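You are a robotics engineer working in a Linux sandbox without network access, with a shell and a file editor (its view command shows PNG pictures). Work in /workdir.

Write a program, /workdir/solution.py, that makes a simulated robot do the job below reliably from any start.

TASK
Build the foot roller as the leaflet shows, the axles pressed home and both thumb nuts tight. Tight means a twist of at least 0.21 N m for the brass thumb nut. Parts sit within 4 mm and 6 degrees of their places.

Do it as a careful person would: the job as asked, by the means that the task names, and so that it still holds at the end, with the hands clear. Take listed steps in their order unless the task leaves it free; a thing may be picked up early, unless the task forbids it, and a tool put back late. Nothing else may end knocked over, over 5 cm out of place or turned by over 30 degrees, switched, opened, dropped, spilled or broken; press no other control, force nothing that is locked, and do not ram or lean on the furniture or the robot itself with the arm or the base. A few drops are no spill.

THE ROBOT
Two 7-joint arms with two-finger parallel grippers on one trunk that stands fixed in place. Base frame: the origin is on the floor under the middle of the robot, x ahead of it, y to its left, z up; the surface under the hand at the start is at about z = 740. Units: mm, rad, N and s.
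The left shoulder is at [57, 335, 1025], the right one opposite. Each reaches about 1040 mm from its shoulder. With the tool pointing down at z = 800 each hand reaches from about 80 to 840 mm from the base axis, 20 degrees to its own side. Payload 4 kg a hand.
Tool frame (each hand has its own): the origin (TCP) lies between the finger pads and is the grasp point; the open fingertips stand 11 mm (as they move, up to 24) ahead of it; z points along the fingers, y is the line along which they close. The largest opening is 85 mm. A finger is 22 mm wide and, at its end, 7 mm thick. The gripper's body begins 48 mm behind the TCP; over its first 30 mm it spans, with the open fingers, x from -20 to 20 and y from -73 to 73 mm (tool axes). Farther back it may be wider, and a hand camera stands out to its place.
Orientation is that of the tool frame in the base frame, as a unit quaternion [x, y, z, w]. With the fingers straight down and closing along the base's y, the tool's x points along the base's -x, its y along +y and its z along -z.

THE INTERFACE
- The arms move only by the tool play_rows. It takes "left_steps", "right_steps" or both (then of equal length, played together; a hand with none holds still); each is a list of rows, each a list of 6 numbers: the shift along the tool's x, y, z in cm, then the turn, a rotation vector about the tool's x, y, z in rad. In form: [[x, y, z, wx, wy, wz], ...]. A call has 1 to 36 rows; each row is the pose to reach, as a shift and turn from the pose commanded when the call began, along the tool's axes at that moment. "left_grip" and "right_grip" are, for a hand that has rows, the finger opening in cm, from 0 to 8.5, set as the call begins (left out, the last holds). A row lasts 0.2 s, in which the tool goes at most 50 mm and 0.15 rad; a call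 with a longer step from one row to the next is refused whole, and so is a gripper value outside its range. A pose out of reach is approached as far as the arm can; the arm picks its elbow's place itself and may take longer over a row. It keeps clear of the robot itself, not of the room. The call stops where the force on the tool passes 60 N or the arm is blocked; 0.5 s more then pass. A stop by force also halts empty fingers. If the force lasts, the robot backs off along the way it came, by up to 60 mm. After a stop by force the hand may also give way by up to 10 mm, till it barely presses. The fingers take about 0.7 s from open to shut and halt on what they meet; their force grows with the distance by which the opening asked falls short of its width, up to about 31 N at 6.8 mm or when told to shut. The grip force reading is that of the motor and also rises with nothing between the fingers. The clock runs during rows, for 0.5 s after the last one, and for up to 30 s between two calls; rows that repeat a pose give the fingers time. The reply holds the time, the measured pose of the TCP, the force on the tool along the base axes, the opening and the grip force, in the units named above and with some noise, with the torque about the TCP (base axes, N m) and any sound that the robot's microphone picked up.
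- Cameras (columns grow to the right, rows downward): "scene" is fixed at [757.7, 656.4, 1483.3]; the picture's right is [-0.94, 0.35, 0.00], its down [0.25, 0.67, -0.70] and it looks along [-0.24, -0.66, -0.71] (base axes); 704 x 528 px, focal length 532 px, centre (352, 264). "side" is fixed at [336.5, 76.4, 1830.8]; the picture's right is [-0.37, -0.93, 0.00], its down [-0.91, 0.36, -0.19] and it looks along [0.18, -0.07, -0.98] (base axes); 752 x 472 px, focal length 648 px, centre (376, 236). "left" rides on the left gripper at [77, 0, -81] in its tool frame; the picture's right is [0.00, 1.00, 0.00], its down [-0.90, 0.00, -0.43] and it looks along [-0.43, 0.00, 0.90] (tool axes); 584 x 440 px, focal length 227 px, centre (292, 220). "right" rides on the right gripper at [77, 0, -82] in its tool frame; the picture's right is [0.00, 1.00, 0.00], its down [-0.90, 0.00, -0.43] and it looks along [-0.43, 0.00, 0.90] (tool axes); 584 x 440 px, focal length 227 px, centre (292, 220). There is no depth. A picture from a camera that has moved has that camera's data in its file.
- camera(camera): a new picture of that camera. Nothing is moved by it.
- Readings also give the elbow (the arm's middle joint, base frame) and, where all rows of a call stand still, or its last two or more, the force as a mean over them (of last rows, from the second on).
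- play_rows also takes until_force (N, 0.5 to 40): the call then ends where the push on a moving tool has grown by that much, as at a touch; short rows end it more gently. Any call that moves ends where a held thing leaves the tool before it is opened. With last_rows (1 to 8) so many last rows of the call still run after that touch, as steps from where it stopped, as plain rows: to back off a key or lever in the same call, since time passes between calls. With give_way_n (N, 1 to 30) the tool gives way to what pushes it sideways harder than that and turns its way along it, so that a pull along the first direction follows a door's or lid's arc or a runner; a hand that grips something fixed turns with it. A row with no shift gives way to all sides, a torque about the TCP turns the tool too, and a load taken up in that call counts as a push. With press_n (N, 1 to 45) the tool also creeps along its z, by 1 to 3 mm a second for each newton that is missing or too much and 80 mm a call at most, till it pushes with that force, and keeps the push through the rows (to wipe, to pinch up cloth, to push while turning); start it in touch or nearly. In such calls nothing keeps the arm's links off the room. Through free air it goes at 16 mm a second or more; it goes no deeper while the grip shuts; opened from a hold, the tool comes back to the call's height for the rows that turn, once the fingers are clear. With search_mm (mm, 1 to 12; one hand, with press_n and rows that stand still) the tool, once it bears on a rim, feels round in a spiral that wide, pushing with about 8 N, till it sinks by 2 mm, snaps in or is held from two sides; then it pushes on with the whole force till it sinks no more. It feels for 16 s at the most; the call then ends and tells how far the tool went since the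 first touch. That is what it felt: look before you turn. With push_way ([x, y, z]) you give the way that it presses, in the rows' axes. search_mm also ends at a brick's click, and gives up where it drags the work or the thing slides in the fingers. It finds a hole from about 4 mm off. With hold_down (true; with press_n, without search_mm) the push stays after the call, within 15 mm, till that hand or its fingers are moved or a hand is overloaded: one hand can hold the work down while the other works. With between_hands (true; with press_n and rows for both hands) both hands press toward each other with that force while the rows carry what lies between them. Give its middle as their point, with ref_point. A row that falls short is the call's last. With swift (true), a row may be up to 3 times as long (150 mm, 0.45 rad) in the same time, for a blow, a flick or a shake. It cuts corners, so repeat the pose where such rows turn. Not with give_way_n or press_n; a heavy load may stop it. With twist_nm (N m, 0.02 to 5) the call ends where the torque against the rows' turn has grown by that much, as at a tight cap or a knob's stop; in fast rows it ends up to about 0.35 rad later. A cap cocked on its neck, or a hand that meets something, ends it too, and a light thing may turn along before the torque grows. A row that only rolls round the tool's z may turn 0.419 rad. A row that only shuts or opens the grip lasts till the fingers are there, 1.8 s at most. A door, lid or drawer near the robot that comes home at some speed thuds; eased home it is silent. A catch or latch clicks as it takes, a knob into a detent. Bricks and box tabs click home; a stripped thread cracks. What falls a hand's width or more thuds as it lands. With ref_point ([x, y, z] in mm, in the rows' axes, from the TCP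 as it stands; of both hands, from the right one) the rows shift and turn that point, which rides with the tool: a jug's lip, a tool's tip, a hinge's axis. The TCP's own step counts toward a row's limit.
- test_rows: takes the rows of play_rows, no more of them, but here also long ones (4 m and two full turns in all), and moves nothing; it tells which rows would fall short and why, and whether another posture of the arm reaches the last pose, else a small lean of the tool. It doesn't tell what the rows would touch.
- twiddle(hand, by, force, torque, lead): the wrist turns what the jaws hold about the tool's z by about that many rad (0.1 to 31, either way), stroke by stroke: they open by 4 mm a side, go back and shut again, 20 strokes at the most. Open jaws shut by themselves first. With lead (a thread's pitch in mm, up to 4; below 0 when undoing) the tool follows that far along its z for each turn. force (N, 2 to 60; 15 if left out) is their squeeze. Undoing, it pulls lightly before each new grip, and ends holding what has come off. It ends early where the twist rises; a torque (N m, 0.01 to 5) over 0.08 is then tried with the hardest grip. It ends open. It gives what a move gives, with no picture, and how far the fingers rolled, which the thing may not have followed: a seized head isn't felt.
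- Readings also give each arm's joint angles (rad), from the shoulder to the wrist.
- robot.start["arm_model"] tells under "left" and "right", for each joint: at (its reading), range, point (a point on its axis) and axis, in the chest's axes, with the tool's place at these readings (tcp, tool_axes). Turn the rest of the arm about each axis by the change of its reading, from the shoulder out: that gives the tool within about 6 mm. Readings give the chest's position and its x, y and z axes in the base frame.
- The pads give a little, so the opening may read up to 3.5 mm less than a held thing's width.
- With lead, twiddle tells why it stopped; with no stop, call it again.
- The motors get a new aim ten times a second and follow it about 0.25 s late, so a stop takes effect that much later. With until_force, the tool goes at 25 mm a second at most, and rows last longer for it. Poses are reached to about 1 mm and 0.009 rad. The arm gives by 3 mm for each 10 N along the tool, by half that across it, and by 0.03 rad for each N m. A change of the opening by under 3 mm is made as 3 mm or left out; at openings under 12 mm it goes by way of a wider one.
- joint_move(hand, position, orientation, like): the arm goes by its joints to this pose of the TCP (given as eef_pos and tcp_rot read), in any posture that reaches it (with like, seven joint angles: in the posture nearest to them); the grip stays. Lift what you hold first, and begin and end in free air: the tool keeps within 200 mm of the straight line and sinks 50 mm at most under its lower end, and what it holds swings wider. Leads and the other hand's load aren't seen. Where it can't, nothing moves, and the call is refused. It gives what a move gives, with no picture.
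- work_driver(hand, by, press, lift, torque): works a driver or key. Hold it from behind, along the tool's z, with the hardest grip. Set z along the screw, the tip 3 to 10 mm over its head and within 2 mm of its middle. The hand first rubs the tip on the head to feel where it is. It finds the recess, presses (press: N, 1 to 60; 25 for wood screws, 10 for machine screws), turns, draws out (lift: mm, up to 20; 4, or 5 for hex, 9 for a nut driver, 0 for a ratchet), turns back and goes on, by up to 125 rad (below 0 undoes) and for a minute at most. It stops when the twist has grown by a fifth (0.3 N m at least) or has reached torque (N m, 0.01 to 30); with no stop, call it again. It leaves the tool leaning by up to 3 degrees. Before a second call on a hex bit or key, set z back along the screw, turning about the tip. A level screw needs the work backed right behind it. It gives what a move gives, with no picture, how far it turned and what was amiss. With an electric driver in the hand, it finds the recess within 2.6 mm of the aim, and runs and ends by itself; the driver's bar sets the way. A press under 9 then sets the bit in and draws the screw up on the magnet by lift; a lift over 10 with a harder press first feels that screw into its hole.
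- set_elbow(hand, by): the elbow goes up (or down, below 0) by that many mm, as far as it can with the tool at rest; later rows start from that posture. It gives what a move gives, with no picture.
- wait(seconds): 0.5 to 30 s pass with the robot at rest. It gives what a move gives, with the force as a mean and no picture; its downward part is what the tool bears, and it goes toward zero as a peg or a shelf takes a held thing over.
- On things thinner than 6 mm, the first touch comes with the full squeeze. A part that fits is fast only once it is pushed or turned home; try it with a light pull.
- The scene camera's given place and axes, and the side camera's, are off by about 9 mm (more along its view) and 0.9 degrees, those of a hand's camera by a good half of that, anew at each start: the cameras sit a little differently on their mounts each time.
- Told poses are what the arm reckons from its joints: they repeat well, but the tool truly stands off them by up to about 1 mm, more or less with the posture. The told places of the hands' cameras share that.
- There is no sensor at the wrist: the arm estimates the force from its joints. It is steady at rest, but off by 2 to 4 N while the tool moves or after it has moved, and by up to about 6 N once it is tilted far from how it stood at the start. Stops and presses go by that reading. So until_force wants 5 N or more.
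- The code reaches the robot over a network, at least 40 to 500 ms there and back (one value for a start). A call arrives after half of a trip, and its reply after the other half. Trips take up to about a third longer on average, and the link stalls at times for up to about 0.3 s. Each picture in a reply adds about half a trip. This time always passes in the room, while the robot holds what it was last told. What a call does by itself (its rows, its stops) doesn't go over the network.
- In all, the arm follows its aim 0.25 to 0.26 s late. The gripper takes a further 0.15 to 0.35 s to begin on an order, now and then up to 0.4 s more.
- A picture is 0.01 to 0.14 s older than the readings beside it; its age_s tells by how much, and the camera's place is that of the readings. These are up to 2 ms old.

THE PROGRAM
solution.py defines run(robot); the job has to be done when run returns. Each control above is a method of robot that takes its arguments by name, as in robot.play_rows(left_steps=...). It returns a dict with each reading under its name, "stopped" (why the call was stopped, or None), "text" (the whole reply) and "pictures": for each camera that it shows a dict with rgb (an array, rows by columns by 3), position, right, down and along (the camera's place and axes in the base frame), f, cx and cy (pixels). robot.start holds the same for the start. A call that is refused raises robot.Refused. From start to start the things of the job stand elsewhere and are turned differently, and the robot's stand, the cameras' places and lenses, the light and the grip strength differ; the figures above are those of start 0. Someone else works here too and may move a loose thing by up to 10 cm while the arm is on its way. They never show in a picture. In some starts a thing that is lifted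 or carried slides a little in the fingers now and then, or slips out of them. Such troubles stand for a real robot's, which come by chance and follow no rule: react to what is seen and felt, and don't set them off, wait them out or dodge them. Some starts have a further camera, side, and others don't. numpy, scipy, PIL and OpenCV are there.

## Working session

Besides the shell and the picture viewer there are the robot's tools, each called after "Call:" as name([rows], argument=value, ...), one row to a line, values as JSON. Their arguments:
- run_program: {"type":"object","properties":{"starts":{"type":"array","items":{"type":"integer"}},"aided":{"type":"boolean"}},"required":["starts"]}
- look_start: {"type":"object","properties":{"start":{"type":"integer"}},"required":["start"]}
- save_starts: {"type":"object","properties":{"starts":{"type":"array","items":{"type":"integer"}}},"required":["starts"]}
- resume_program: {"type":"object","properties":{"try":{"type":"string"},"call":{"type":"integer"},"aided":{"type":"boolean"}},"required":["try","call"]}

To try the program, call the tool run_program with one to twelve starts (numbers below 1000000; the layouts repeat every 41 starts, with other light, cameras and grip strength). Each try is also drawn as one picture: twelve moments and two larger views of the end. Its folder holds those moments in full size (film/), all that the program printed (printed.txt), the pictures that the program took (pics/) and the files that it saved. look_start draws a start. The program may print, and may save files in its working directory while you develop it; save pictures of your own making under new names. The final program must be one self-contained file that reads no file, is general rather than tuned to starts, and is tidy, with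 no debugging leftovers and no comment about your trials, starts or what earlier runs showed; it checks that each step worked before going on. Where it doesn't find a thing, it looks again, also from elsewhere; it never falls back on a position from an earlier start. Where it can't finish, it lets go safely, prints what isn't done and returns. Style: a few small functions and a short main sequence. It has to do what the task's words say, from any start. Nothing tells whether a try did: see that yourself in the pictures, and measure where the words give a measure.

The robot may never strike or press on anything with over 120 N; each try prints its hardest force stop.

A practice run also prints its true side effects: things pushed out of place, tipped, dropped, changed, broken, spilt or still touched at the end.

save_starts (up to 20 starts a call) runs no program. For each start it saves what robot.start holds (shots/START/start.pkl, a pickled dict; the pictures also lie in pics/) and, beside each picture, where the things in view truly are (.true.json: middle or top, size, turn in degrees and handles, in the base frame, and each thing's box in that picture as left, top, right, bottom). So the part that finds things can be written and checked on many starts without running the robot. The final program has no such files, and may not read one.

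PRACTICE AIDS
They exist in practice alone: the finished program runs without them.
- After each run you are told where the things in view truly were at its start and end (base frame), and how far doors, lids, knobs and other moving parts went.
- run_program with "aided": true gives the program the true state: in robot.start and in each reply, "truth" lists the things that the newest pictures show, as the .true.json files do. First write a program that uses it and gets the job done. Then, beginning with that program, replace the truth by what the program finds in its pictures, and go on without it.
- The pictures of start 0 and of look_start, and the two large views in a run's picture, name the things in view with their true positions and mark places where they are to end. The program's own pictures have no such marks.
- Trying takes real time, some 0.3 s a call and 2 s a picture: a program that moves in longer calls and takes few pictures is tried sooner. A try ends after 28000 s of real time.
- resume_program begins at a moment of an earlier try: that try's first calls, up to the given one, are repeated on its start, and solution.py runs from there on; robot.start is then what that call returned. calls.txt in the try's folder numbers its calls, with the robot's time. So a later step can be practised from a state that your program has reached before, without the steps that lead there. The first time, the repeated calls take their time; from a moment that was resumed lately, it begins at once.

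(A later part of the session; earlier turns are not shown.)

```bash
cd /workdir && wc -l src/*.py && cat src/a_head.py src/b_geom.py src/c_pic.py
```

```text
   59 src/a_head.py
  270 src/b_geom.py
   85 src/c_pic.py
  176 src/d_fit.py
   88 src/e_find.py
  129 src/f_hand.py
  357 src/g_world.py
  512 src/h_job.py
   12 src/z_main.py
 1688 total
"""Builds the foot roller of the leaflet with two arms and their hand cameras.

The hands survey the table and calibrate their cameras on a wooden board. Then every part is
looked at again, picked, measured in the fingers, brought to its seat and checked there. After
any trouble the table is surveyed anew; a part that has fallen over is stood up first.
Lengths are in mm and angles in rad, in the base frame unless a comment says otherwise.
"""
import itertools
import re
from contextlib import suppress
from dataclasses import dataclass, field, replace
from functools import cached_property, lru_cache

import cv2
import numpy as np
from scipy.optimize import least_squares, minimize
from scipy.spatial.transform import Rotation

# ---------------------------------------------------------------- the kit and the robot

TABLE = 740.0
UP = np.array([0.0, 0.0, 1.0])
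SIZE = {  # length, width, height
    "frame": (260, 64, 18), "post": (10, 10, 155), "bar": (260, 52, 16), "axle": (10, 10, 133),
    "pale": (35, 35, 54), "dark": (35, 35, 54), "red": (35, 35, 36), "nut": (27, 27, 12),
    "holder": (148, 40, 8), "socket": (18, 18, 42), "leaflet": (420, 195, 265),
}
STEPS = {  # the leaflet's steps in their order: kind of part, its seats, parts on each seat
    "axle": ((-1, 0, 1), 1), "pale": ((-2, 2), 2), "dark": ((-1, 1), 2), "red": ((0,), 3),
    "bar": ((0,), 1), "nut": ((-2, 2), 1),
}
ROLLERS = ("pale", "dark", "red")
BORED = ROLLERS + ("nut",)
COLOUR = {"frame": "wood", "bar": "wood", "pale": "wood", "dark": "dark", "red": "red", "nut": "brass",
          "axle": "steel", "post": "steel"}
PITCH, SOCKET_PITCH = 47.0, 50.0  # between the seats of the frame (-2 to 2) and of the holder
AXLE_FOOT, BAR_FOOT, POST_TOP = TABLE + 6, TABLE + 127, TABLE + 155
NUT_FOOT, THREAD = TABLE + 149, 1.0  # a nut on the start of its thread, and that thread's pitch
RUN_DOWN = 12 * np.pi             # the nut's turn from there down to the bar
TORQUE, LEAST_TORQUE = 0.45, 0.3  # N m: what a nut is given, and what will do where the pads slip

GRIP_HEIGHT = {"pale": 32, "dark": 32, "red": 14, "nut": 2, "bar": 2, "axle": 100}  # fingertips over the foot
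TRAVEL = POST_TOP + 12            # on the way, an empty hand stays over the posts
CARRY = TABLE + 62                # and a load over the rollers on the table
LEANS = (0.0, 0.15, -0.15, 0.3, -0.3, 0.45, -0.45, 0.6, 0.75)
SHOULDER = {"left": np.array([57.0, 335.0, 1025.0]), "right": np.array([57.0, -335.0, 1025.0])}
OTHER = {"left": "right", "right": "left"}
UPPER_ARM, FOREARM, WRIST_TO_TCP = 421.0, 314.5, 309.5
LONGEST_SPAN = UPPER_ARM + FOREARM - 14


class Trouble(Exception):
    """A step did not go as it should."""


class Moved(Trouble):
    """A part is not as it was last seen, and the hand has touched nothing."""


# ---------------------------------------------------------------- geometry

def unit(angle):
    return np.array([np.cos(angle), np.sin(angle), 0.0])


def wrap(angle, period=2 * np.pi):
    return (angle + period / 2) % period - period / 2


def flat(vector):
    return float(np.hypot(vector[0], vector[1]))


def at_height(point, z):
    """The point, or the pose, at another height."""
    return np.r_[point[:2], z, point[3:]]


def turned(points, yaw):
    return points @ np.array([unit(yaw), unit(yaw + np.pi / 2), UP])


def tool_axes(heading, lean):
    """Fingers down with the camera side toward heading; lean tips the fingers that way too."""
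    ahead = unit(heading)
    x, z = np.cos(lean) * ahead + np.sin(lean) * UP, np.sin(lean) * ahead - np.cos(lean) * UP
    return np.array([x, [ahead[1], -ahead[0], 0.0], z]).T


@lru_cache(maxsize=None)
def rays(count):
    """Level directions all round."""
    return np.array([unit(angle) for angle in np.arange(count) * 2 * np.pi / count])


def patch(reach, cell):
    """A level square of points round the origin."""
    ticks = np.arange(-(reach // cell), reach // cell + 1) * cell
    return np.stack(np.meshgrid(ticks, ticks, [0.0], indexing="ij"), -1)[:, :, 0]


@lru_cache(maxsize=None)
def around(reach):
    """Fine level shifts up to this length."""
    shifts = patch(reach, 0.3)
    return shifts[np.linalg.norm(shifts, axis=-1) <= reach]


def surface(box, cell=8.0):
    """Points on a box that is given by its x, y and z ranges."""
    ticks = [np.linspace(a, b, int(abs(b - a) / cell) + 2) for a, b in box]
    grid = np.stack(np.meshgrid(*ticks, indexing="ij"), -1)
    inner = np.zeros(grid.shape[:3], bool)
    inner[1:-1, 1:-1, 1:-1] = True
    return grid[~inner]


def spaced(poses, step):
    """Poses at equal steps along this line of poses. A radian of turn counts as 320 mm."""
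    legs = np.diff(poses, axis=0)
    lengths = np.maximum(np.linalg.norm(legs[:, :3], axis=1), 320 * np.linalg.norm(legs[:, 3:], axis=1))
    way = np.r_[0, np.cumsum(lengths + 1e-6)]
    ticks = np.linspace(0, way[-1], int(way[-1] / step) + 2)
    return np.array([np.interp(ticks, way, column) for column in np.transpose(poses)]).T


def on_side(kind):
    """The size of a part that lies on its side."""
    length, width, height = SIZE[kind]
    return (height, width, length) if length == width else (length, height, width)


@dataclass(eq=False)
class Thing:
    """A box or a cylinder, and the parts that ride on it, placed along its own axes."""
    kind: str
    at: np.ndarray                # the middle of its underside
    yaw: float = 0.0
    size: tuple = None
    pitch: float = 0.0            # how steeply it rises along its length
    parts: list = field(default_factory=list)

    def __post_init__(self):
        self.at, self.size = np.array(self.at, float), self.size or SIZE[self.kind]

    @property
    def is_round(self):
        return self.size[0] == self.size[1]

    @property
    def is_lying(self):
        return self.size == on_side(self.kind)

    @property
    def is_fallen(self):
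        return self.is_lying or self.pitch != 0

    @property
    def top(self):
        return self.at[2] + self.size[2] + self.size[0] / 2 * abs(np.sin(self.pitch))

    @property
    def middle(self):
        return self.at - self.size[2] / 2 * tool_axes(self.yaw, self.pitch)[:, 2]

    def place(self, along, across=0.0, up=0.0):
        return self.at + turned(np.array([along, across, up]), self.yaw)

    def pieces(self):
        return [self] + [Thing(part.kind, self.place(*part.at), self.yaw, part.size) for part in self.parts]

    def distance(self, points):
        """Signed distance of the points from its outline, seen from above."""
        if self.is_round:
            return np.hypot(points[..., 0] - self.at[0], points[..., 1] - self.at[1]) - self.size[0] / 2
        half = np.array([self.size[0] * np.cos(self.pitch), self.size[1]]) / 2
        beyond = np.abs(turned(points - self.at, -self.yaw)[..., :2]) - half
        return np.linalg.norm(np.maximum(beyond, 0), axis=-1) + np.minimum(beyond.max(-1), 0)

    def corners(self):
        local = np.array(list(itertools.product((-1, 1), repeat=3)))
        if SIZE[self.kind][0] == SIZE[self.kind][1]:
            local = np.r_[rays(12) - UP, rays(12) + UP][:, ::-1 if self.is_lying else 1]
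        return self.middle + (local * self.size / 2) @ tool_axes(self.yaw, self.pitch).T

    def points(self):
        local = surface([(-side / 2, side / 2) for side in self.size])
        return self.middle + local @ tool_axes(self.yaw, self.pitch).T


# ---------------------------------------------------------------- arm, gripper and ways to hold a part

def bearing(side, point):
    return float(np.arctan2(point[1] - SHOULDER[side][1], point[0] - SHOULDER[side][0]))


def outward(side, radius, angle, z, lean):
    """The pose this far from the shoulder, facing away from it. A pose is the TCP's x, y and z, a heading and a lean."""
    return np.r_[at_height(SHOULDER[side] + radius * unit(angle), z), angle, lean]


def at_rest(side):
    return outward(side, 210, 0.0, 1080, 0.0)


def wrist_of(pose):
    return pose[:3] - WRIST_TO_TCP * tool_axes(*pose[3:])[:, 2]


def span(side, pose):
    return np.linalg.norm(wrist_of(pose) - SHOULDER[side])


def reaches(side, pose):
    """Whether the arm, elbow up, holds this pose well inside the ranges of its joints."""
    (_, y, z), wrist, length = tool_axes(*pose[3:]).T, wrist_of(pose), span(side, pose)
    if not 270 < length < LONGEST_SPAN or wrist[0] < 150:
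        return False
    angle = bearing(side, wrist)
    slope = np.arcsin((wrist[2] - SHOULDER[side][2]) / length)
    slope -= np.arccos((length ** 2 + FOREARM ** 2 - UPPER_ARM ** 2) / (2 * length * FOREARM))
    forearm = np.cos(slope) * unit(angle) + np.sin(slope) * UP
    bend = np.arccos(forearm @ z)
    hinge = np.cross(forearm, z) / max(np.sin(bend), 1e-6)
    return bool(0.15 < bend < 1.93 and hinge @ unit(angle + np.pi / 2) > 0.3
                and -y @ hinge > np.cos(2.6 if bend > 0.35 else 1.9) and abs(pose[3] - angle) < 2.7)


def eased(pose):
    """The pose with a steep lean taken back; the arm travels in such poses."""
    return pose * [1, 1, 1, 1, abs(pose[4]) < 0.8]


def fingertip(opening):
    """How far the fingertips stand ahead of the TCP."""
    return np.sqrt(57.2 ** 2 - (opening / 2 - 6) ** 2) - 33.0


def gripper_boxes(opening):
    """The hand as boxes in its tool frame."""
    half, tip = opening / 2, fingertip(opening)
    wide = max(68, half + 33)
    boxes = [((-20, 20), (-wide, wide), (-105, -50)), ((-36, 36), (-36, 36), (-260, -105)),
             ((-56, -29), (-15, 15), (-124, -85)), ((64, 102), (-15, 15), (-122, -84)),
             ((36, 70), (-6, 6), (-128, -105)), ((36, 85), (-47, 47), (-176, -134))]
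    for s in (-1, 1):
        boxes += [((-11, 11), (s * half, s * (half + 7)), (tip - 6, tip)),
                  ((-11, 11), (s * half, s * (half + 14)), (tip - 39, tip - 6)),
                  ((-16, 16), (s * half, s * min(half + 42, 76)), (-50, tip - 39))]
    return boxes


@lru_cache(maxsize=None)
def gripper_points(opening):
    """Points on the hand and the wrist, in the tool frame."""
    wrist = surface(((-50, 50), (-50, 50), (-360, -240)), 14)
    return np.concatenate([wrist] + [surface(box) for box in gripper_boxes(opening)])


def sidestep(side, pose):
    """The pose, raised and halfway to the arm's own side. A hand comes and goes by it while the other is at work."""
    return np.r_[pose[0], (pose[1] + SHOULDER[side][1]) / 2, TRAVEL + 50, pose[3:]]


def crowding(side, pose, other):
    """The cost of how near this arm, on its way from rest to the pose, comes to the other arm,
    whose hand stands upright at that point and rolls."""
    arm, room = np.linspace(SHOULDER[OTHER[side]], other, 16)[:, None, :2], 50.0
    for step in spaced([pose, sidestep(side, pose), at_rest(side)], 60):
        own = np.linspace(SHOULDER[side], wrist_of(step), 16)[:, :2]
        hand = (step[:3] - other + gripper_points(50) @ tool_axes(*step[3:]).T)[:, :2]
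        room = min(room, np.linalg.norm(own - arm, axis=-1).min() - 160, np.linalg.norm(hand, axis=-1).min() - 125)
        if room < 0:
            return np.inf
    return 2 - room / 25


@dataclass(eq=False)
class Hold:
    """How a part sits in a hand."""
    kind: str
    size: tuple
    lean: float                   # the hand's lean at which the part is level
    middle: np.ndarray            # in the tool frame
    along: float                  # the grip's way from the middle of the part
    yaw: float                    # against the hand's heading
    width: float
    opening: float                # of the fingers as they come and go
    cost: float

    def pose(self, part, heading, height=None):
        """The pose near this heading that holds the part where it is, or with its underside at this height."""
        if not part.is_round:
            heading += wrap(part.yaw - self.yaw - heading, np.pi)
        lean = self.lean + part.pitch * np.cos(heading - part.yaw)
        lift = 0 if height is None else height - part.at[2]
        return np.r_[part.middle + lift * UP - tool_axes(heading, lean) @ self.middle, heading, lean]

    def stood_up(self):
        """The same grip on a lying cylinder, with the hand tipped so that it stands. None if that is too far."""
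        if self.size == SIZE[self.kind][::-1] and self.lean < -0.4 and not self.yaw:
            return replace(self, size=SIZE[self.kind], lean=self.lean + np.pi / 2)


def hold_of(part, lean, along=0.0, yaw=0.0, gap=14.0):
    """The hold at this lean, so far from the middle of the part; with a yaw, aslant or by its ends."""
    width, (ahead, _, up) = np.abs([np.sin(yaw), np.cos(yaw)]) @ part.size[:2], tool_axes(0, lean)
    aside = np.clip(14 * np.sin(lean), -9, 9)
    height = (1.2 if part.is_lying else GRIP_HEIGHT[part.kind]) + (11 - abs(aside)) * abs(np.sin(lean))
    middle = np.array([-aside, 0, fingertip(width)]) + (part.size[2] / 2 - height) * up - along * ahead
    cost = 2 * lean ** 2 + abs(along) / 25 + (14 - gap) / 4 + 4 * abs(np.sin(2 * yaw))
    return Hold(part.kind, part.size, lean, middle, along, yaw, width, width + gap, cost)


def holds(part):
    """The ways to take a part as it stands or lies. One that leans is not fit to be stood up at once."""
    leans, alongs = LEANS, [0.0]
    if part.is_fallen:
        leans = (0.0, 0.3, -0.3, 0.45, 0.75) + (() if part.pitch else (-0.45, -0.6))
    if part.size[0] > 100:
        alongs = [0.0, 15.0, -15.0, 30.0, -30.0, 45.0, -45.0] + [60.0, -60.0] * (part.kind == "axle")
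    elif part.is_lying and part.kind in ROLLERS:
        alongs = [part.size[0] / 7]
    ways = [hold_of(part, lean, along, gap=gap) for lean in leans for along in alongs for gap in (14.0, 6.0)]
    if part.is_lying and part.size[0] < 60:
        ways += [hold_of(part, lean, yaw=turn * np.pi / 8) for lean in leans for turn in (4, 1, -1, 2, -2, 3, -3)]
    return ways


# ---------------------------------------------------------------- pictures

def shows(stuff, warm, red, light):
    """Where these tints are those of the stuff."""
    brass = (warm > 0.55) & ((red < 0.33 * warm) | ((warm - red > 0.76) & (red < 0.45 * warm)))
    brown = (red > np.maximum(0.53 * warm, 0.15)) & (light < -0.1)
    return {
        "table": (warm < 0.14) & (light > -0.6),
        "wood": (warm > 0.62) & (red < 0.54 * warm) & (light > -1.1) & ~brass,
        "red": (warm > 0.55) & (red > 0.68 * warm),
        "dark": (warm < 0.9) & (red < 0.52) & ((light < -1.1) | brown),
        "brass": brass,
        "grey": (warm > 0.08) & (warm < 0.33) & (light < -0.3),
        "steel": (warm > 0.16) & (warm < 0.5) & (light > -0.25),
    }[stuff]


class Picture:
    """A hand camera's picture. mount is that camera's own correction (mm, mrad), shared by all
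    its pictures, so that a later calibration also mends the earlier ones."""

    def __init__(self, shot, mount, tcp, axes, opening):
        self.rgb = np.asarray(shot["rgb"], np.float32)
        self.focal, self.middle = shot["f"], np.array([shot["cx"], shot["cy"]]) - 0.5
        self.told_origin = np.asarray(shot["position"], float)
        self.told_axes = Rotation.from_matrix(np.array([shot["right"], shot["down"], shot["along"]]).T).as_matrix()
        self.mount, self.tcp, self.axes, self.opening, self.masks = mount, tcp, axes, opening, {}

    def camera(self):
        turn = cv2.Rodrigues(self.mount[3:] / 1000)[0]
        return self.told_origin + self.told_axes @ self.mount[:3], self.told_axes @ turn

    def project(self, points):
        origin, axes = self.camera()
        local = (np.asarray(points) - origin) @ axes
        return self.middle + self.focal * local[..., :2] / np.maximum(local[..., 2:], 5)

    def sample(self, image, points):
        pixels = np.atleast_2d(self.project(points)).astype(np.float32)
        return cv2.remap(image, pixels[..., 0], pixels[..., 1], cv2.INTER_LINEAR)

    def view(self, blockers=()):
        """1 where neither the hand's own fingers nor these things block the view."""
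        mask = np.ones(self.rgb.shape[:2], np.float32)
        fingers = [self.tcp + np.array(list(itertools.product(*box))) @ self.axes.T
                   for box in gripper_boxes(self.opening) if max(box[2]) > -60]
        for corners in fingers + [thing.corners() for thing in blockers]:
            cv2.fillConvexPoly(mask, cv2.convexHull(self.project(corners).astype(np.int32)), 0)
        return cv2.erode(mask, np.ones((7, 7), np.uint8))

    @cached_property
    def tints(self):
        """Log ratios red/blue and red/green and log brightness, all against the blue table top."""
        logs = np.log(cv2.GaussianBlur(self.rgb, (0, 0), 1.0) + 4)
        lit = logs[logs[..., 2] > np.percentile(logs[..., 2], 40)]
        warmth = lit[:, 0] - lit[:, 2]
        logs = logs - np.median(lit[warmth <= np.percentile(warmth, 20)], axis=0)
        return logs[..., 0] - logs[..., 2], logs[..., 0] - logs[..., 1], logs.mean(-1)

    def mask(self, stuff):
        """1 where the picture has the colour of this stuff, bores and highlights in it included."""
        if stuff not in self.masks:
            mask = shows(stuff, *self.tints).astype(np.uint8)
            if stuff == "steel":
                mask = cv2.dilate(cv2.erode(mask, np.ones((3, 3))), cv2.getStructuringElement(cv2.MORPH_ELLIPSE, (5, 5)))
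            if stuff != "table":
                rims = cv2.findContours(mask, cv2.RETR_LIST, cv2.CHAIN_APPROX_SIMPLE)[0]
                cv2.fillPoly(mask, [rim for rim in rims if 0 < cv2.contourArea(rim, oriented=True) < 900], 1)
            self.masks[stuff] = mask
        return self.masks[stuff].astype(np.float32)

    @cached_property
    def bare(self):
        """1 where bare table shows."""
        return self.mask("table") * self.view()

    def edges(self, kind):
        """An image that falls by about 1 across the outline of this kind of thing."""
        smooth = cv2.GaussianBlur(self.rgb, (0, 0), 0.7)
        if kind == "holder":
            return -np.log(smooth[..., 2] + 4)
        wood = smooth[..., 0][self.mask("wood") > 0]
        return (smooth[..., 0] / (np.percentile(wood, 70) if wood.size else 180.0)) ** 2
```

```bash
cd /workdir && cat src/f_hand.py src/g_world.py
```

```text
# ---------------------------------------------------------------- the hands

class Hand:
    """One arm with its gripper and camera."""

    def __init__(self, robot, side, readings):
        self.robot, self.side, self.readings = robot, side, readings
        self.mount, self.parked, self.heard = np.zeros(6), False, ""
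        self.load = None          # the hold of the part in the fingers
        self.left = None          # the last part, where it left them

    def call(self, control, **arguments):
        reply = getattr(self.robot, control)(**arguments)
        self.readings.update(reply)
        self.heard += str(reply.get("heard") or "")
        return reply

    def read(self, name):
        return np.array(self.readings[f"{self.side}_{name}"], float)

    @property
    def point(self):
        return self.read("eef_pos")

    @property
    def axes(self):
        return Rotation.from_quat(self.read("tcp_rot")).as_matrix()

    @property
    def opening(self):
        return float(self.read("opening"))

    @property
    def pose(self):
        """The heading is unwound by the last joint, which is at zero with the camera away from the shoulder."""
        axes, roll = self.axes, self.read("joint angles")[6] * (-1 if self.side == "left" else 1)
        rough = bearing(self.side, self.point) + roll
        heading = rough + wrap(np.arctan2(axes[0, 1], -axes[1, 1]) - rough)
        return np.r_[self.point, heading, np.arctan2(axes[2, 0], -axes[2, 2])]

    @property
    def held(self):
        """The load, where it now is."""
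        load, (heading, lean) = self.load, self.pose[3:]
        part = Thing(load.kind, np.zeros(3), heading + load.yaw, load.size, (lean - load.lean) * np.cos(load.yaw))
        return replace(part, at=self.point + self.axes @ load.middle - part.middle)

    def body(self):
        """Points on the hand and its load, in the tool frame."""
        if not self.load:
            return gripper_points(50)
        return np.r_[gripper_points(self.load.width), (self.held.points() - self.point) @ self.axes]

    def play(self, rows, grip=None, **options):
        if grip is not None:
            options[f"{self.side}_grip"] = grip / 10
        self.parked = False
        reply = self.call("play_rows", **{f"{self.side}_steps": [list(map(float, row)) for row in rows]}, **options)
        if self.load and (self.opening < 0.5 * min(self.load.size) or "left the tool" in str(reply["stopped"])):
            self.left, self.load = self.held, None
            raise Trouble(f"the {self.left.kind} slipped out of the {self.side} hand")
        return reply

    def glide(self, poses, step, rest, **options):
        """Goes through these poses in rows of this length. Tells why it was stopped, if so."""
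        ahead, most = np.atleast_2d(poses), min(33, int(900 / step))
        while len(ahead):
            now, ahead = np.split(spaced([self.pose, *ahead], step)[1:], [most])
            start, axes = self.point, self.axes
            rows = [[*(axes.T @ (pose[:3] - start) / 10),
                     *Rotation.from_matrix(axes.T @ tool_axes(*pose[3:])).as_rotvec()] for pose in now]
            stopped = self.play(rows + rows[-1:] * (0 if len(ahead) else rest), **options)["stopped"]
            if stopped or np.linalg.norm(self.point - now[-1, :3]) > 25:
                return stopped

    def move(self, poses, step=44.0, rest=1, **options):
        """A move through free air, which has to arrive."""
        goal = np.atleast_2d(poses)[-1]
        for way in (poses, goal, goal):
            stopped = self.glide(way, step, rest, **options)
            miss = np.linalg.norm(self.point - goal[:3])
            if stopped:
                raise Trouble(f"the {self.side} hand was {stopped}")
            if not (2 if rest else 6) < miss < 25:
                break
        if miss > 6:
            raise Trouble(f"the {self.side} hand does not get to {goal[:3].round()}")

    def feel(self, pose, step=5.0, force=8):
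        """A slow move that ends at a touch. Tells whether there was one."""
        return bool(self.glide(pose, step, 1, until_force=force))

    def feel_round(self, reach):
        """Presses down and feels round for the way in."""
        down = [float(part) for part in self.axes.T @ -UP]
        self.play([[0] * 6] * 8, press_n=8, push_way=down, search_mm=reach)

    def rise(self, z):
        if z > self.point[2] + 3:
            self.move(at_height(self.pose, z), rest=0)

    def grip(self, opening):
        self.play([[0] * 6], grip=opening)
        return self.opening

    def let_go(self):
        if self.load:
            self.left, self.load = self.held, None
        self.grip(min(self.opening + 12, 85))

    def raise_elbow(self):
        """Keeps the elbow over the line to the wrist, away from the walls and the other arm."""
        aside = unit(bearing(self.side, wrist_of(self.pose)) + np.pi / 2)
        if abs((self.read("elbow") - SHOULDER[self.side]) @ aside) > 110:
            self.call("set_elbow", hand=self.side, by=200)

    def unwind(self):
        """Takes the shoulder's joints back toward their middle if they have wound up. The hand has to be high up."""
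        joints = self.read("joint angles")
        if max(abs(joints[[0, 2]])) > 1.8:
            with suppress(self.robot.Refused):
                self.call("joint_move", hand=self.side, position=self.point.tolist(),
                          orientation=self.read("tcp_rot").tolist(), like=(joints * [0, 0, 0, 1, 0, 1, 1]).tolist())

    def look(self):
        shot = self.call("camera", camera=self.side)["pictures"][self.side]
        return Picture(shot, self.mount, self.point, self.axes, self.opening)


# ---------------------------------------------------------------- what stands where, and room for a hand

@dataclass
class Stance:
    """How a hand stands to take or leave a part. The part is let go by `fall` above its place."""
    cost: float
    side: str
    hold: Hold
    pose: np.ndarray
    fall: float

    @property
    def heading(self):
        return self.pose[3]


def lifts(points, pieces, margins):
    """How far these points must be raised to pass the pieces, for each margin to the side."""
    needed = np.zeros(len(margins))
    for piece in pieces:
        depths = piece.top + 3 - points[:, 2]
        distance = piece.distance(points[depths > 0])
        needed = np.maximum(needed, [depths[depths > 0][distance < margin].max(initial=0) for margin in margins])
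    return needed


@dataclass
class World:
    """What is known to be on the table."""
    things: list = field(default_factory=list)
    inside: np.ndarray = None     # for each spot of GRID, how far it is inside the table's outline
    shunned: list = field(default_factory=list)  # poses in which something went wrong
    slack: dict = field(default_factory=dict)    # kind and seat of parts that are not yet fast: their turn so far

    def one(self, kind):
        for thing in self.things:
            if thing.kind == kind:
                return thing
        raise Trouble(f"the {kind} is not in sight")

    def pieces(self, kinds=SIZE):
        return [piece for thing in self.things if thing.kind in kinds for piece in thing.pieces()]

    def loose(self, kind):
        return [piece for piece in self.pieces({kind, "holder"}) if piece.kind == kind]

    def others(self, thing):
        return [piece for piece in self.pieces() if piece.kind != thing.kind or np.linalg.norm(piece.at - thing.at) > 8]

    def touches_frame(self, thing):
        return self.one("frame").distance(thing.points()).min() < 5

    def forget(self, gone):
        self.things = [thing for thing in self.things if thing is not gone]
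        for holder in (thing for thing in self.things if thing.kind == "holder"):
            holder.parts = [part for part in holder.parts
                            if part.kind != gone.kind or np.linalg.norm(holder.place(*part.at) - gone.at) > 8]

    # ---- the frame's seats

    def count(self, kind, seat=None):
        """How many parts of this kind are on the frame, or on one of its seats."""
        return sum(part.kind == kind and seat in (None, round(part.at[0] / PITCH))
                   for thing in self.things if thing.kind == "frame" for part in thing.parts)

    def open_seats(self, kind):
        seats, each = STEPS[kind]
        return [seat for seat in seats if self.count(kind, seat) < each]

    def missing(self, kind):
        seats, each = STEPS[kind]
        return len(seats) * each - self.count(kind) - len(self.loose(kind)) > 0

    def seat(self, kind, seat, z=None):
        """The next part of this kind, as it is to be left on that seat, or there at this height."""
        frame = self.one("frame")
        z = z or {"axle": AXLE_FOOT, "bar": BAR_FOOT, "nut": NUT_FOOT}.get(
            kind, frame.top + self.count(kind, seat) * SIZE[kind][2])
        return Thing(kind, at_height(frame.place(seat * PITCH), z), frame.yaw)

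    def fill(self, kind, seat, fast=True):
        self.one("frame").parts.append(Thing(kind, [seat * PITCH, 0, self.seat(kind, seat).at[2] - TABLE]))
        if not fast:
            self.slack[kind, seat] = 0.0

    def empty(self, kind, seat):
        frame = self.one("frame")
        frame.parts = [part for part in frame.parts if (part.kind, round(part.at[0] / PITCH)) != (kind, seat)]
        del self.slack[kind, seat]

    # ---- reading pictures

    def read_frame(self, pictures, held=(), by_colour=False):
        """Finds the frame's exact place near the known one, by the edges of its board or of the bar on it.
        Tells whether they show it there, or if that is to do, its colour."""
        frame = self.one("frame")
        board = self.seat("bar", 0) if self.count("bar") else replace(frame)
        blockers = [piece for piece in self.pieces() if piece.top > board.top + 1 and piece.kind != "leaflet"]
        if refit(board, pictures, blockers + list(held)):
            frame.at, frame.yaw = at_height(board.at, TABLE), board.yaw
            return True
        return by_colour and cover(board, pictures, blockers + list(held)) > -0.1

    def read_large_things(self, pictures):
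        """The table, the leaflet, the boards and the holder. Known ones keep what rides on them."""
        if self.inside is None:
            self.inside, self.things = find_table(pictures), find_leaflet(pictures)
        self.things = [thing for thing in self.things if thing.kind != "bar"]
        known, blockers = {thing.kind: thing for thing in self.things}, self.pieces({"leaflet"})
        settled = "frame" in known and self.read_frame(nearest(pictures, known["frame"], 3))
        if self.count("bar"):
            found = [] if settled else [Thing("frame", at_height(bar.at, TABLE), bar.yaw)
                                        for bar in find_boards(pictures, ["bar"], blockers, BAR_FOOT)]
        elif settled:
            found = find_boards(pictures, ["bar"], blockers + self.pieces({"frame"}))
        else:
            found = find_boards(pictures, ["frame", "bar"], blockers)
        if "holder" not in known or any(part.kind == "axle" for part in known["holder"].parts):
            votes = table_map(pictures, "grey", [6], blockers + found)
            found += [holder for _, holder in find_all(votes, Thing("holder", np.zeros(3)), 0.35, 1, self.inside > 20)]
        for thing in found:
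            old = known.get(thing.kind)
            if old:
                old.at, old.yaw = thing.at, old.yaw + wrap(thing.yaw - old.yaw, np.pi)
                continue
            if thing.kind == "frame":
                thing.parts = [Thing("post", [seat * PITCH, 0, 0]) for seat in (-2, 2)]
            if thing.kind == "holder":
                thing.parts = [Thing(kind, [seat * SOCKET_PITCH, 0, up]) for seat in (-1, 0, 1)
                               for kind, up in (("socket", 0), ("axle", AXLE_FOOT - TABLE))]
            self.things.append(thing)

    def read_small_things(self, pictures, near=None):
        """Forgets the rollers and nuts in whose place bare table shows, and adds upright ones that are new."""
        self.things = [thing for thing in self.things if thing.kind not in BORED or all(
            picture.sample(picture.bare, thing.middle + 6 * rays(8)).mean() < 0.8 for picture in pictures)]
        area = (self.inside > 0) & (True if near is None else np.linalg.norm((GRID - near)[..., :2], axis=-1) < 170)
        large, found = self.pieces({"leaflet", "frame", "bar", "holder"}), []
        for kind in BORED:
            votes = table_map(pictures, COLOUR[kind], [2, SIZE[kind][2] / 2, SIZE[kind][2] - 2], large)
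            found += find_all(votes, Thing(kind, np.zeros(3)), 0.45, area=area)
        for _, thing in sorted(found, key=lambda pair: -pair[0]):
            if all(other.distance(thing.at) > 9 for other in self.things):
                if any(fit_bore(thing, [picture], around(9), 0.4) for picture in nearest(pictures, thing, 3)):
                    self.things.append(thing)
        for _, thing in found:
            if thing.kind in ROLLERS and thing in self.things:
                if looks_fallen(thing, nearest(pictures, thing, 3), self.others(thing)):
                    self.forget(thing)

    def suspects(self, kind, pictures):
        """Rough places of parts of this kind that are not accounted for, the likeliest first."""
        shape, found = Thing(kind, np.zeros(3), size=on_side(kind) if kind == "axle" else None), []
        for level in [TABLE] + [piece.top for piece in self.pieces({"frame"}) if not piece.is_round]:
            votes = table_map(pictures, COLOUR[kind], [level - TABLE + min(shape.size) / 2], lookalikes(kind, self.pieces()))
            area = self.inside > 14 if level == TABLE else self.one("frame").distance(GRID) < 0
            found += [(score, replace(spot, at=at_height(spot.at, level))) for score, spot in find_all(votes, shape, 0.15, 3, area)]
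        return [spot for _, spot in sorted(found, key=lambda pair: -pair[0])]

    def find_upright(self, lost, close, pictures):
        """The part, if it stands near where it was lost: an axle by its bright end, the others on a board by their bore."""
        if lost.kind in BORED:
            part = Thing(lost.kind, at_height(lost.at, TABLE + 17))
            return part if fit_bore(part, close, patch(100, 1.25).reshape(-1, 3), 0.4) else None
        rods, found = [piece for piece in self.pieces() if COLOUR.get(piece.kind) == "steel"], []
        for foot in (0, 6, 12, 18):
            votes = sum(table_map([picture], "steel", [foot + SIZE["axle"][2] - 2], rods) for picture in close + pictures)
            found += [(score, replace(axle, at=axle.at + foot * UP))
                      for score, axle in find_all(votes, Thing("axle", np.zeros(3)), 1.8, 1, lost.distance(GRID) < 150)]
        return max(found, key=lambda pair: pair[0], default=(0, None))[1]

    # ---- room for a hand

    def stance(self, side, part, hold, most_fall=0.0, headings=None, beside=None):
        """The best way for this hand to hold the part where it is, and to come and go straight up. The other
        hand is at rest, or at work at the point `beside`. Beyond the table's edges there may be walls."""
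        away, best = bearing(side, part.at), None
        if headings is None:
            headings = (away + np.arange(-10, 11) * np.pi / 12 if part.is_round
                        else away + wrap(part.yaw - hold.yaw - away, np.pi) + np.pi * np.arange(-1, 2))
        pieces = [piece for piece in self.others(part) if piece.distance(part.at) < 180 + 260 * abs(hold.lean)]
        idle_hand = at_rest(OTHER[side])[:3] + 23 * unit(0)
        for heading in sorted(headings, key=lambda heading: abs(heading - away)):
            pose = hold.pose(part, heading)
            above, axes = at_height(pose, max(pose[2] + 20, TRAVEL + 27)), tool_axes(*pose[3:])
            tcp, camera, wrist = pose[:3] + np.array([[0, 0, 0], [105, 0, -85], [0, 0, -WRIST_TO_TCP]]) @ axes.T
            cost = hold.cost + 0.06 * abs(heading - away) + max(0, 20 - self.inside[cell_of(camera)]) / 60
            cost += 2.5 * (span(side, at_height(pose, pose[2] + TRAVEL + 8 - part.at[2])) > LONGEST_SPAN)
            cost += 3 * sum(np.abs((pose - bad) * [1, 1, 1, 50, 150]).max() < 20 for bad in self.shunned)
            if ((best and cost > best.cost) or not all(reaches(side, each) for each in (pose, above, eased(above)))
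                    or min(flat(point - idle_hand) for point in (tcp, camera, wrist)) < 155):
                continue
            points = tcp + gripper_points(hold.opening) @ axes.T
            cost += 0 if beside is None else crowding(side, pose, beside)
            if cost == np.inf or (self.inside[cell_of(points[np.hypot(*points.T[:2]) > flat(tcp)])] < 4).any():
                continue
            falls = np.maximum(lifts(points, pieces, (14, 8, 4, 1.5)), TABLE + 0.5 - points[:, 2].min())
            for fall, squeeze in zip(falls, (0, 0.25, 1, 3)):
                total = cost + squeeze + fall / 150
                if fall <= most_fall and (not best or total < best.cost):
                    best = Stance(total, side, hold, pose, fall)
        return best

    def best_stance(self, part, leans=LEANS, sides=SHOULDER, **options):
        """The best stance of one of these hands, at one of these leans, that holds the part by its middle."""
        stances = [self.stance(side, part, hold_of(part, lean), **options) for side in sides for lean in leans]
        return min(filter(None, stances), key=lambda stance: stance.cost, default=None)

    def can_take(self, part):
        return any(self.stance(side, part, hold) for hold in holds(part) for side in SHOULDER)

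    def seatings(self, kind):
        """The best open seat for this kind of part and the stance there, for each side and lean that has one."""
        best, leans = {}, [0.0] if kind in ("bar", "nut") else LEANS
        cleared = replace(self, things=[thing for thing in self.things
                                        if thing.kind != kind or not self.touches_frame(thing)])
        for seat, side, lean in itertools.product(self.open_seats(kind), SHOULDER, leans):
            place = self.seat(kind, seat)
            place.at[2] -= 7.5 * (kind == "axle")
            stance = cleared.stance(side, place, hold_of(place, lean), 72 if kind in ROLLERS else 0)
            if stance and ((side, lean) not in best or stance.cost < best[side, lean][1].cost):
                best[side, lean] = seat, stance
        return best

    def pair(self, seat):
        """The stance of a hand that turns the nut on this seat, and of the other one, which holds the frame
        by its other stud. Each is None where there is no room for it."""
        nut, stud = self.seat("nut", seat), self.seat("nut", -seat, NUT_FOOT - 4)
        pairs = [(turning, self.best_stance(stud, sides=[OTHER[side]], beside=nut.at))
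                 for side in SHOULDER if (turning := self.best_stance(nut, [0.0], [side]))]
        return min(pairs, key=lambda pair: sum(stance.cost if stance else 99 for stance in pair), default=(None, None))

    def workable(self, kind, now, later):
        """Whether a hand gets at the frame for this step, and from the bar on so many at once for a nut
        that is on its stud now and for those to come later."""
        nuts = [(seat, now) for _, seat in self.slack] + [(seat, later) for seat in self.open_seats("nut")]
        return ((self.slack or self.seatings(kind))
                and (kind not in ("bar", "nut") or all(all(self.pair(seat)[:hands]) for seat, hands in nuts)))

    def bare(self):
        """The table without its loose parts."""
        return replace(self, things=[thing for thing in self.things if thing.kind not in STEPS])

    def with_frame(self, moved):
        """The table with the frame, and what lies on it, at this other place."""
        frame = self.one("frame")
        return replace(self, things=[
            replace(thing, at=moved.place(*turned(thing.at - frame.at, -frame.yaw)), yaw=thing.yaw + moved.yaw - frame.yaw)
            if frame.distance(thing.at) < 0 else thing for thing in self.things])

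    def frame_move(self, wish):
        """The shortest way to lead the frame by a post, along its length or round its other post, after which
        the table meets the wish: the seat of that post and the frame's places on the way. None if there is none."""
        if wish(self):
            return 0, []
        frame = self.one("frame")
        fixed = self.pieces({"leaflet", "holder"}) + [thing for thing in self.things
                                                      if thing.is_fallen and frame.distance(thing.at) > 0]

        def led(seat, turn, steps):
            yaw, arm = frame.yaw + turn * steps, seat * (PITCH + (0 if turn else 10 * steps))
            return replace(frame, at=frame.place(-seat * PITCH) + arm * unit(yaw), yaw=yaw)

        def room(board):
            points = board.points()
            return np.array([piece.distance(points).min() for piece in fixed] + [self.inside[cell_of(points)].min()])

        least = np.minimum(room(frame) - 2, 8)
        ways = list(itertools.product((-2, 2), [0.0] if self.count("bar") else (0.0, 0.09, -0.09)))
        for steps in range(1, 14):
            ways = [way for way in ways if all(room(led(*way, steps + 0.7)) > least)]
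            for seat, turn in ways:
                if all(wish(self.with_frame(led(seat, turn, steps + more))) for more in (0, 0.7)):
                    return seat, [led(seat, turn, step + 0.7) for step in range(steps + 1)]

    def free_spots(self, part):
        """The part on free spots of the table, those near it and near the frame first."""
        spots, pieces = GRID[::8, ::8][self.inside[::8, ::8] > 70] + TABLE * UP, self.pieces()
        for piece in pieces:
            spots = spots[piece.distance(spots) > 30 + part.size[1] / 2]
        frame = self.one("frame")
        for spot in sorted(spots, key=lambda spot: flat(spot - part.at) + flat(spot - frame.at)):
            for turn in [0.0] if part.is_round else np.array([0, 1, -1, 2]) * np.pi / 4:
                place = Thing(part.kind, spot, part.yaw + turn, part.size)
                line = np.linspace(place.place(-part.size[0] / 2), place.place(part.size[0] / 2), 12)
                if part.is_round or (min(self.inside[cell_of(end)] for end in line[[0, -1]]) > 25 and
                                     all(piece.distance(line).min() > 25 + part.size[1] / 2 for piece in pieces)):
                    yield place

    def spot(self, side, hold, part, suits=lambda place: True):
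        """The first free spot that suits a part in this hold, upright if the hand can tip it so, and the stance there."""
        for way in filter(None, (hold.stood_up(), hold)):
            for place in self.free_spots(replace(part, size=way.size)):
                stance = self.stance(side, place, way, 14 if way.kind == "nut" and way.lean > 0.8 else 0)
                if stance and suits(place):
                    return place, stance

    def shoves(self, part):
        """Level shifts that bring the part into the open and within reach, the best first."""
        body, others, found = part.points(), self.others(part), []

        def room(shift):
            return min(piece.distance(body + shift).min() for piece in others)

        def worth(shift):
            far = min(flat(part.at + shift - shoulder) for shoulder in SHOULDER.values())
            return min(room(shift), 70) + min(self.inside[cell_of(part.at + shift)], 90) - max(far, 620) - flat(shift) / 8

        least = min(room(0 * UP) - 3, 4)
        for way in turned(rays(16), part.yaw):
            for length in range(20, 181, 20):
                if room(length * way) < least or self.inside[cell_of(part.at + length * way)] < 45:
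                    break
                found += [length * way] * (length > 20)
        return sorted(found, key=worth, reverse=True)

    def pushing(self, side, part, shift):
        """The stance of a shut hand behind the part from which it can push it by this shift."""
        back = next(part.at - shift * gap / flat(shift) for gap in itertools.count(20, 2)
                    if part.distance(part.at - shift * gap / flat(shift)) > 18)
        spots = [Thing("post", at_height(back + shift * share, TABLE)) for share in np.linspace(0, 1, 7)]
        cleared = replace(self, things=[thing for thing in self.things if thing is not part])
        for lean, turn in itertools.product(LEANS, (0, 1, -1, 2, -2, 3, -3, 4, -4, 5, -5, 6, -6)):
            tip = Hold("post", SIZE["post"], lean, 0, 0.0, 0.0, 0.0, 0.0, 0.0)
            tip.middle = [0, 0, fingertip(0)] + (SIZE["post"][2] / 2 - 2 - 11 * abs(np.sin(lean))) * tool_axes(0, lean)[2]
            heading = [bearing(side, part.at) + turn * np.pi / 8]
            stance = self.stance(side, spots[0], tip, headings=heading)
            if stance and all(cleared.stance(side, spot, tip, headings=heading) for spot in spots[1:]):
                return stance

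    def passing_height(self, body, pose, loaded):
        """The height of the pose, raised till the body is well clear of everything under it."""
        floor, gap = (CARRY, 17) if loaded else (TRAVEL, 9)
        points = pose[:3] + body @ tool_axes(*pose[3:]).T
        raised = max(0, floor - points[:, 2].min())
        pieces = [piece for piece in self.pieces() if piece.distance(pose[:3]) < 190 + 260 * abs(pose[4])]
        return pose[2] + raised + lifts(points + (raised - gap) * UP, pieces, [22])[0]

    def way(self, hand, goal):
        """Poses from over the hand's to over the goal: straight, or by a place nearer to the shoulder if that
        stays lower or better within reach. A load is carried no higher than it has to be."""
        start, body, ways = hand.pose, hand.body(), []
        ends = np.array([start, eased(start), eased(goal), goal]) * [1, 1, not hand.load, 1, 1]
        middle = outward(hand.side, 480, bearing(hand.side, ends.mean(0)), ends[:, 2].mean(), 0)
        turns = [middle + [0, 0, 0, end[3] - bearing(hand.side, end), 0] for end in (start, goal)]
        for detour, line in ((0, ends), (25, np.insert(ends, 2, turns, axis=0))):
            poses = spaced(line, 18)
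            needed = np.array([self.passing_height(body, pose, hand.load) for pose in poses])
            needed = np.max([needed, np.r_[start[2], needed[:-1]], np.r_[needed[1:], goal[2]]], axis=0)
            poses[:, 2] = np.minimum(np.maximum.accumulate(needed), np.maximum.accumulate(needed[::-1])[::-1])
            strained = sum(span(hand.side, pose) > LONGEST_SPAN + 6 for pose in poses)
            ways.append((needed.max() + detour + 100 * strained, poses))
            if ways[0][0] < max(start[2], goal[2], TRAVEL + 27) + 25:
                break
        return min(ways, key=lambda way: way[0])[1]
```

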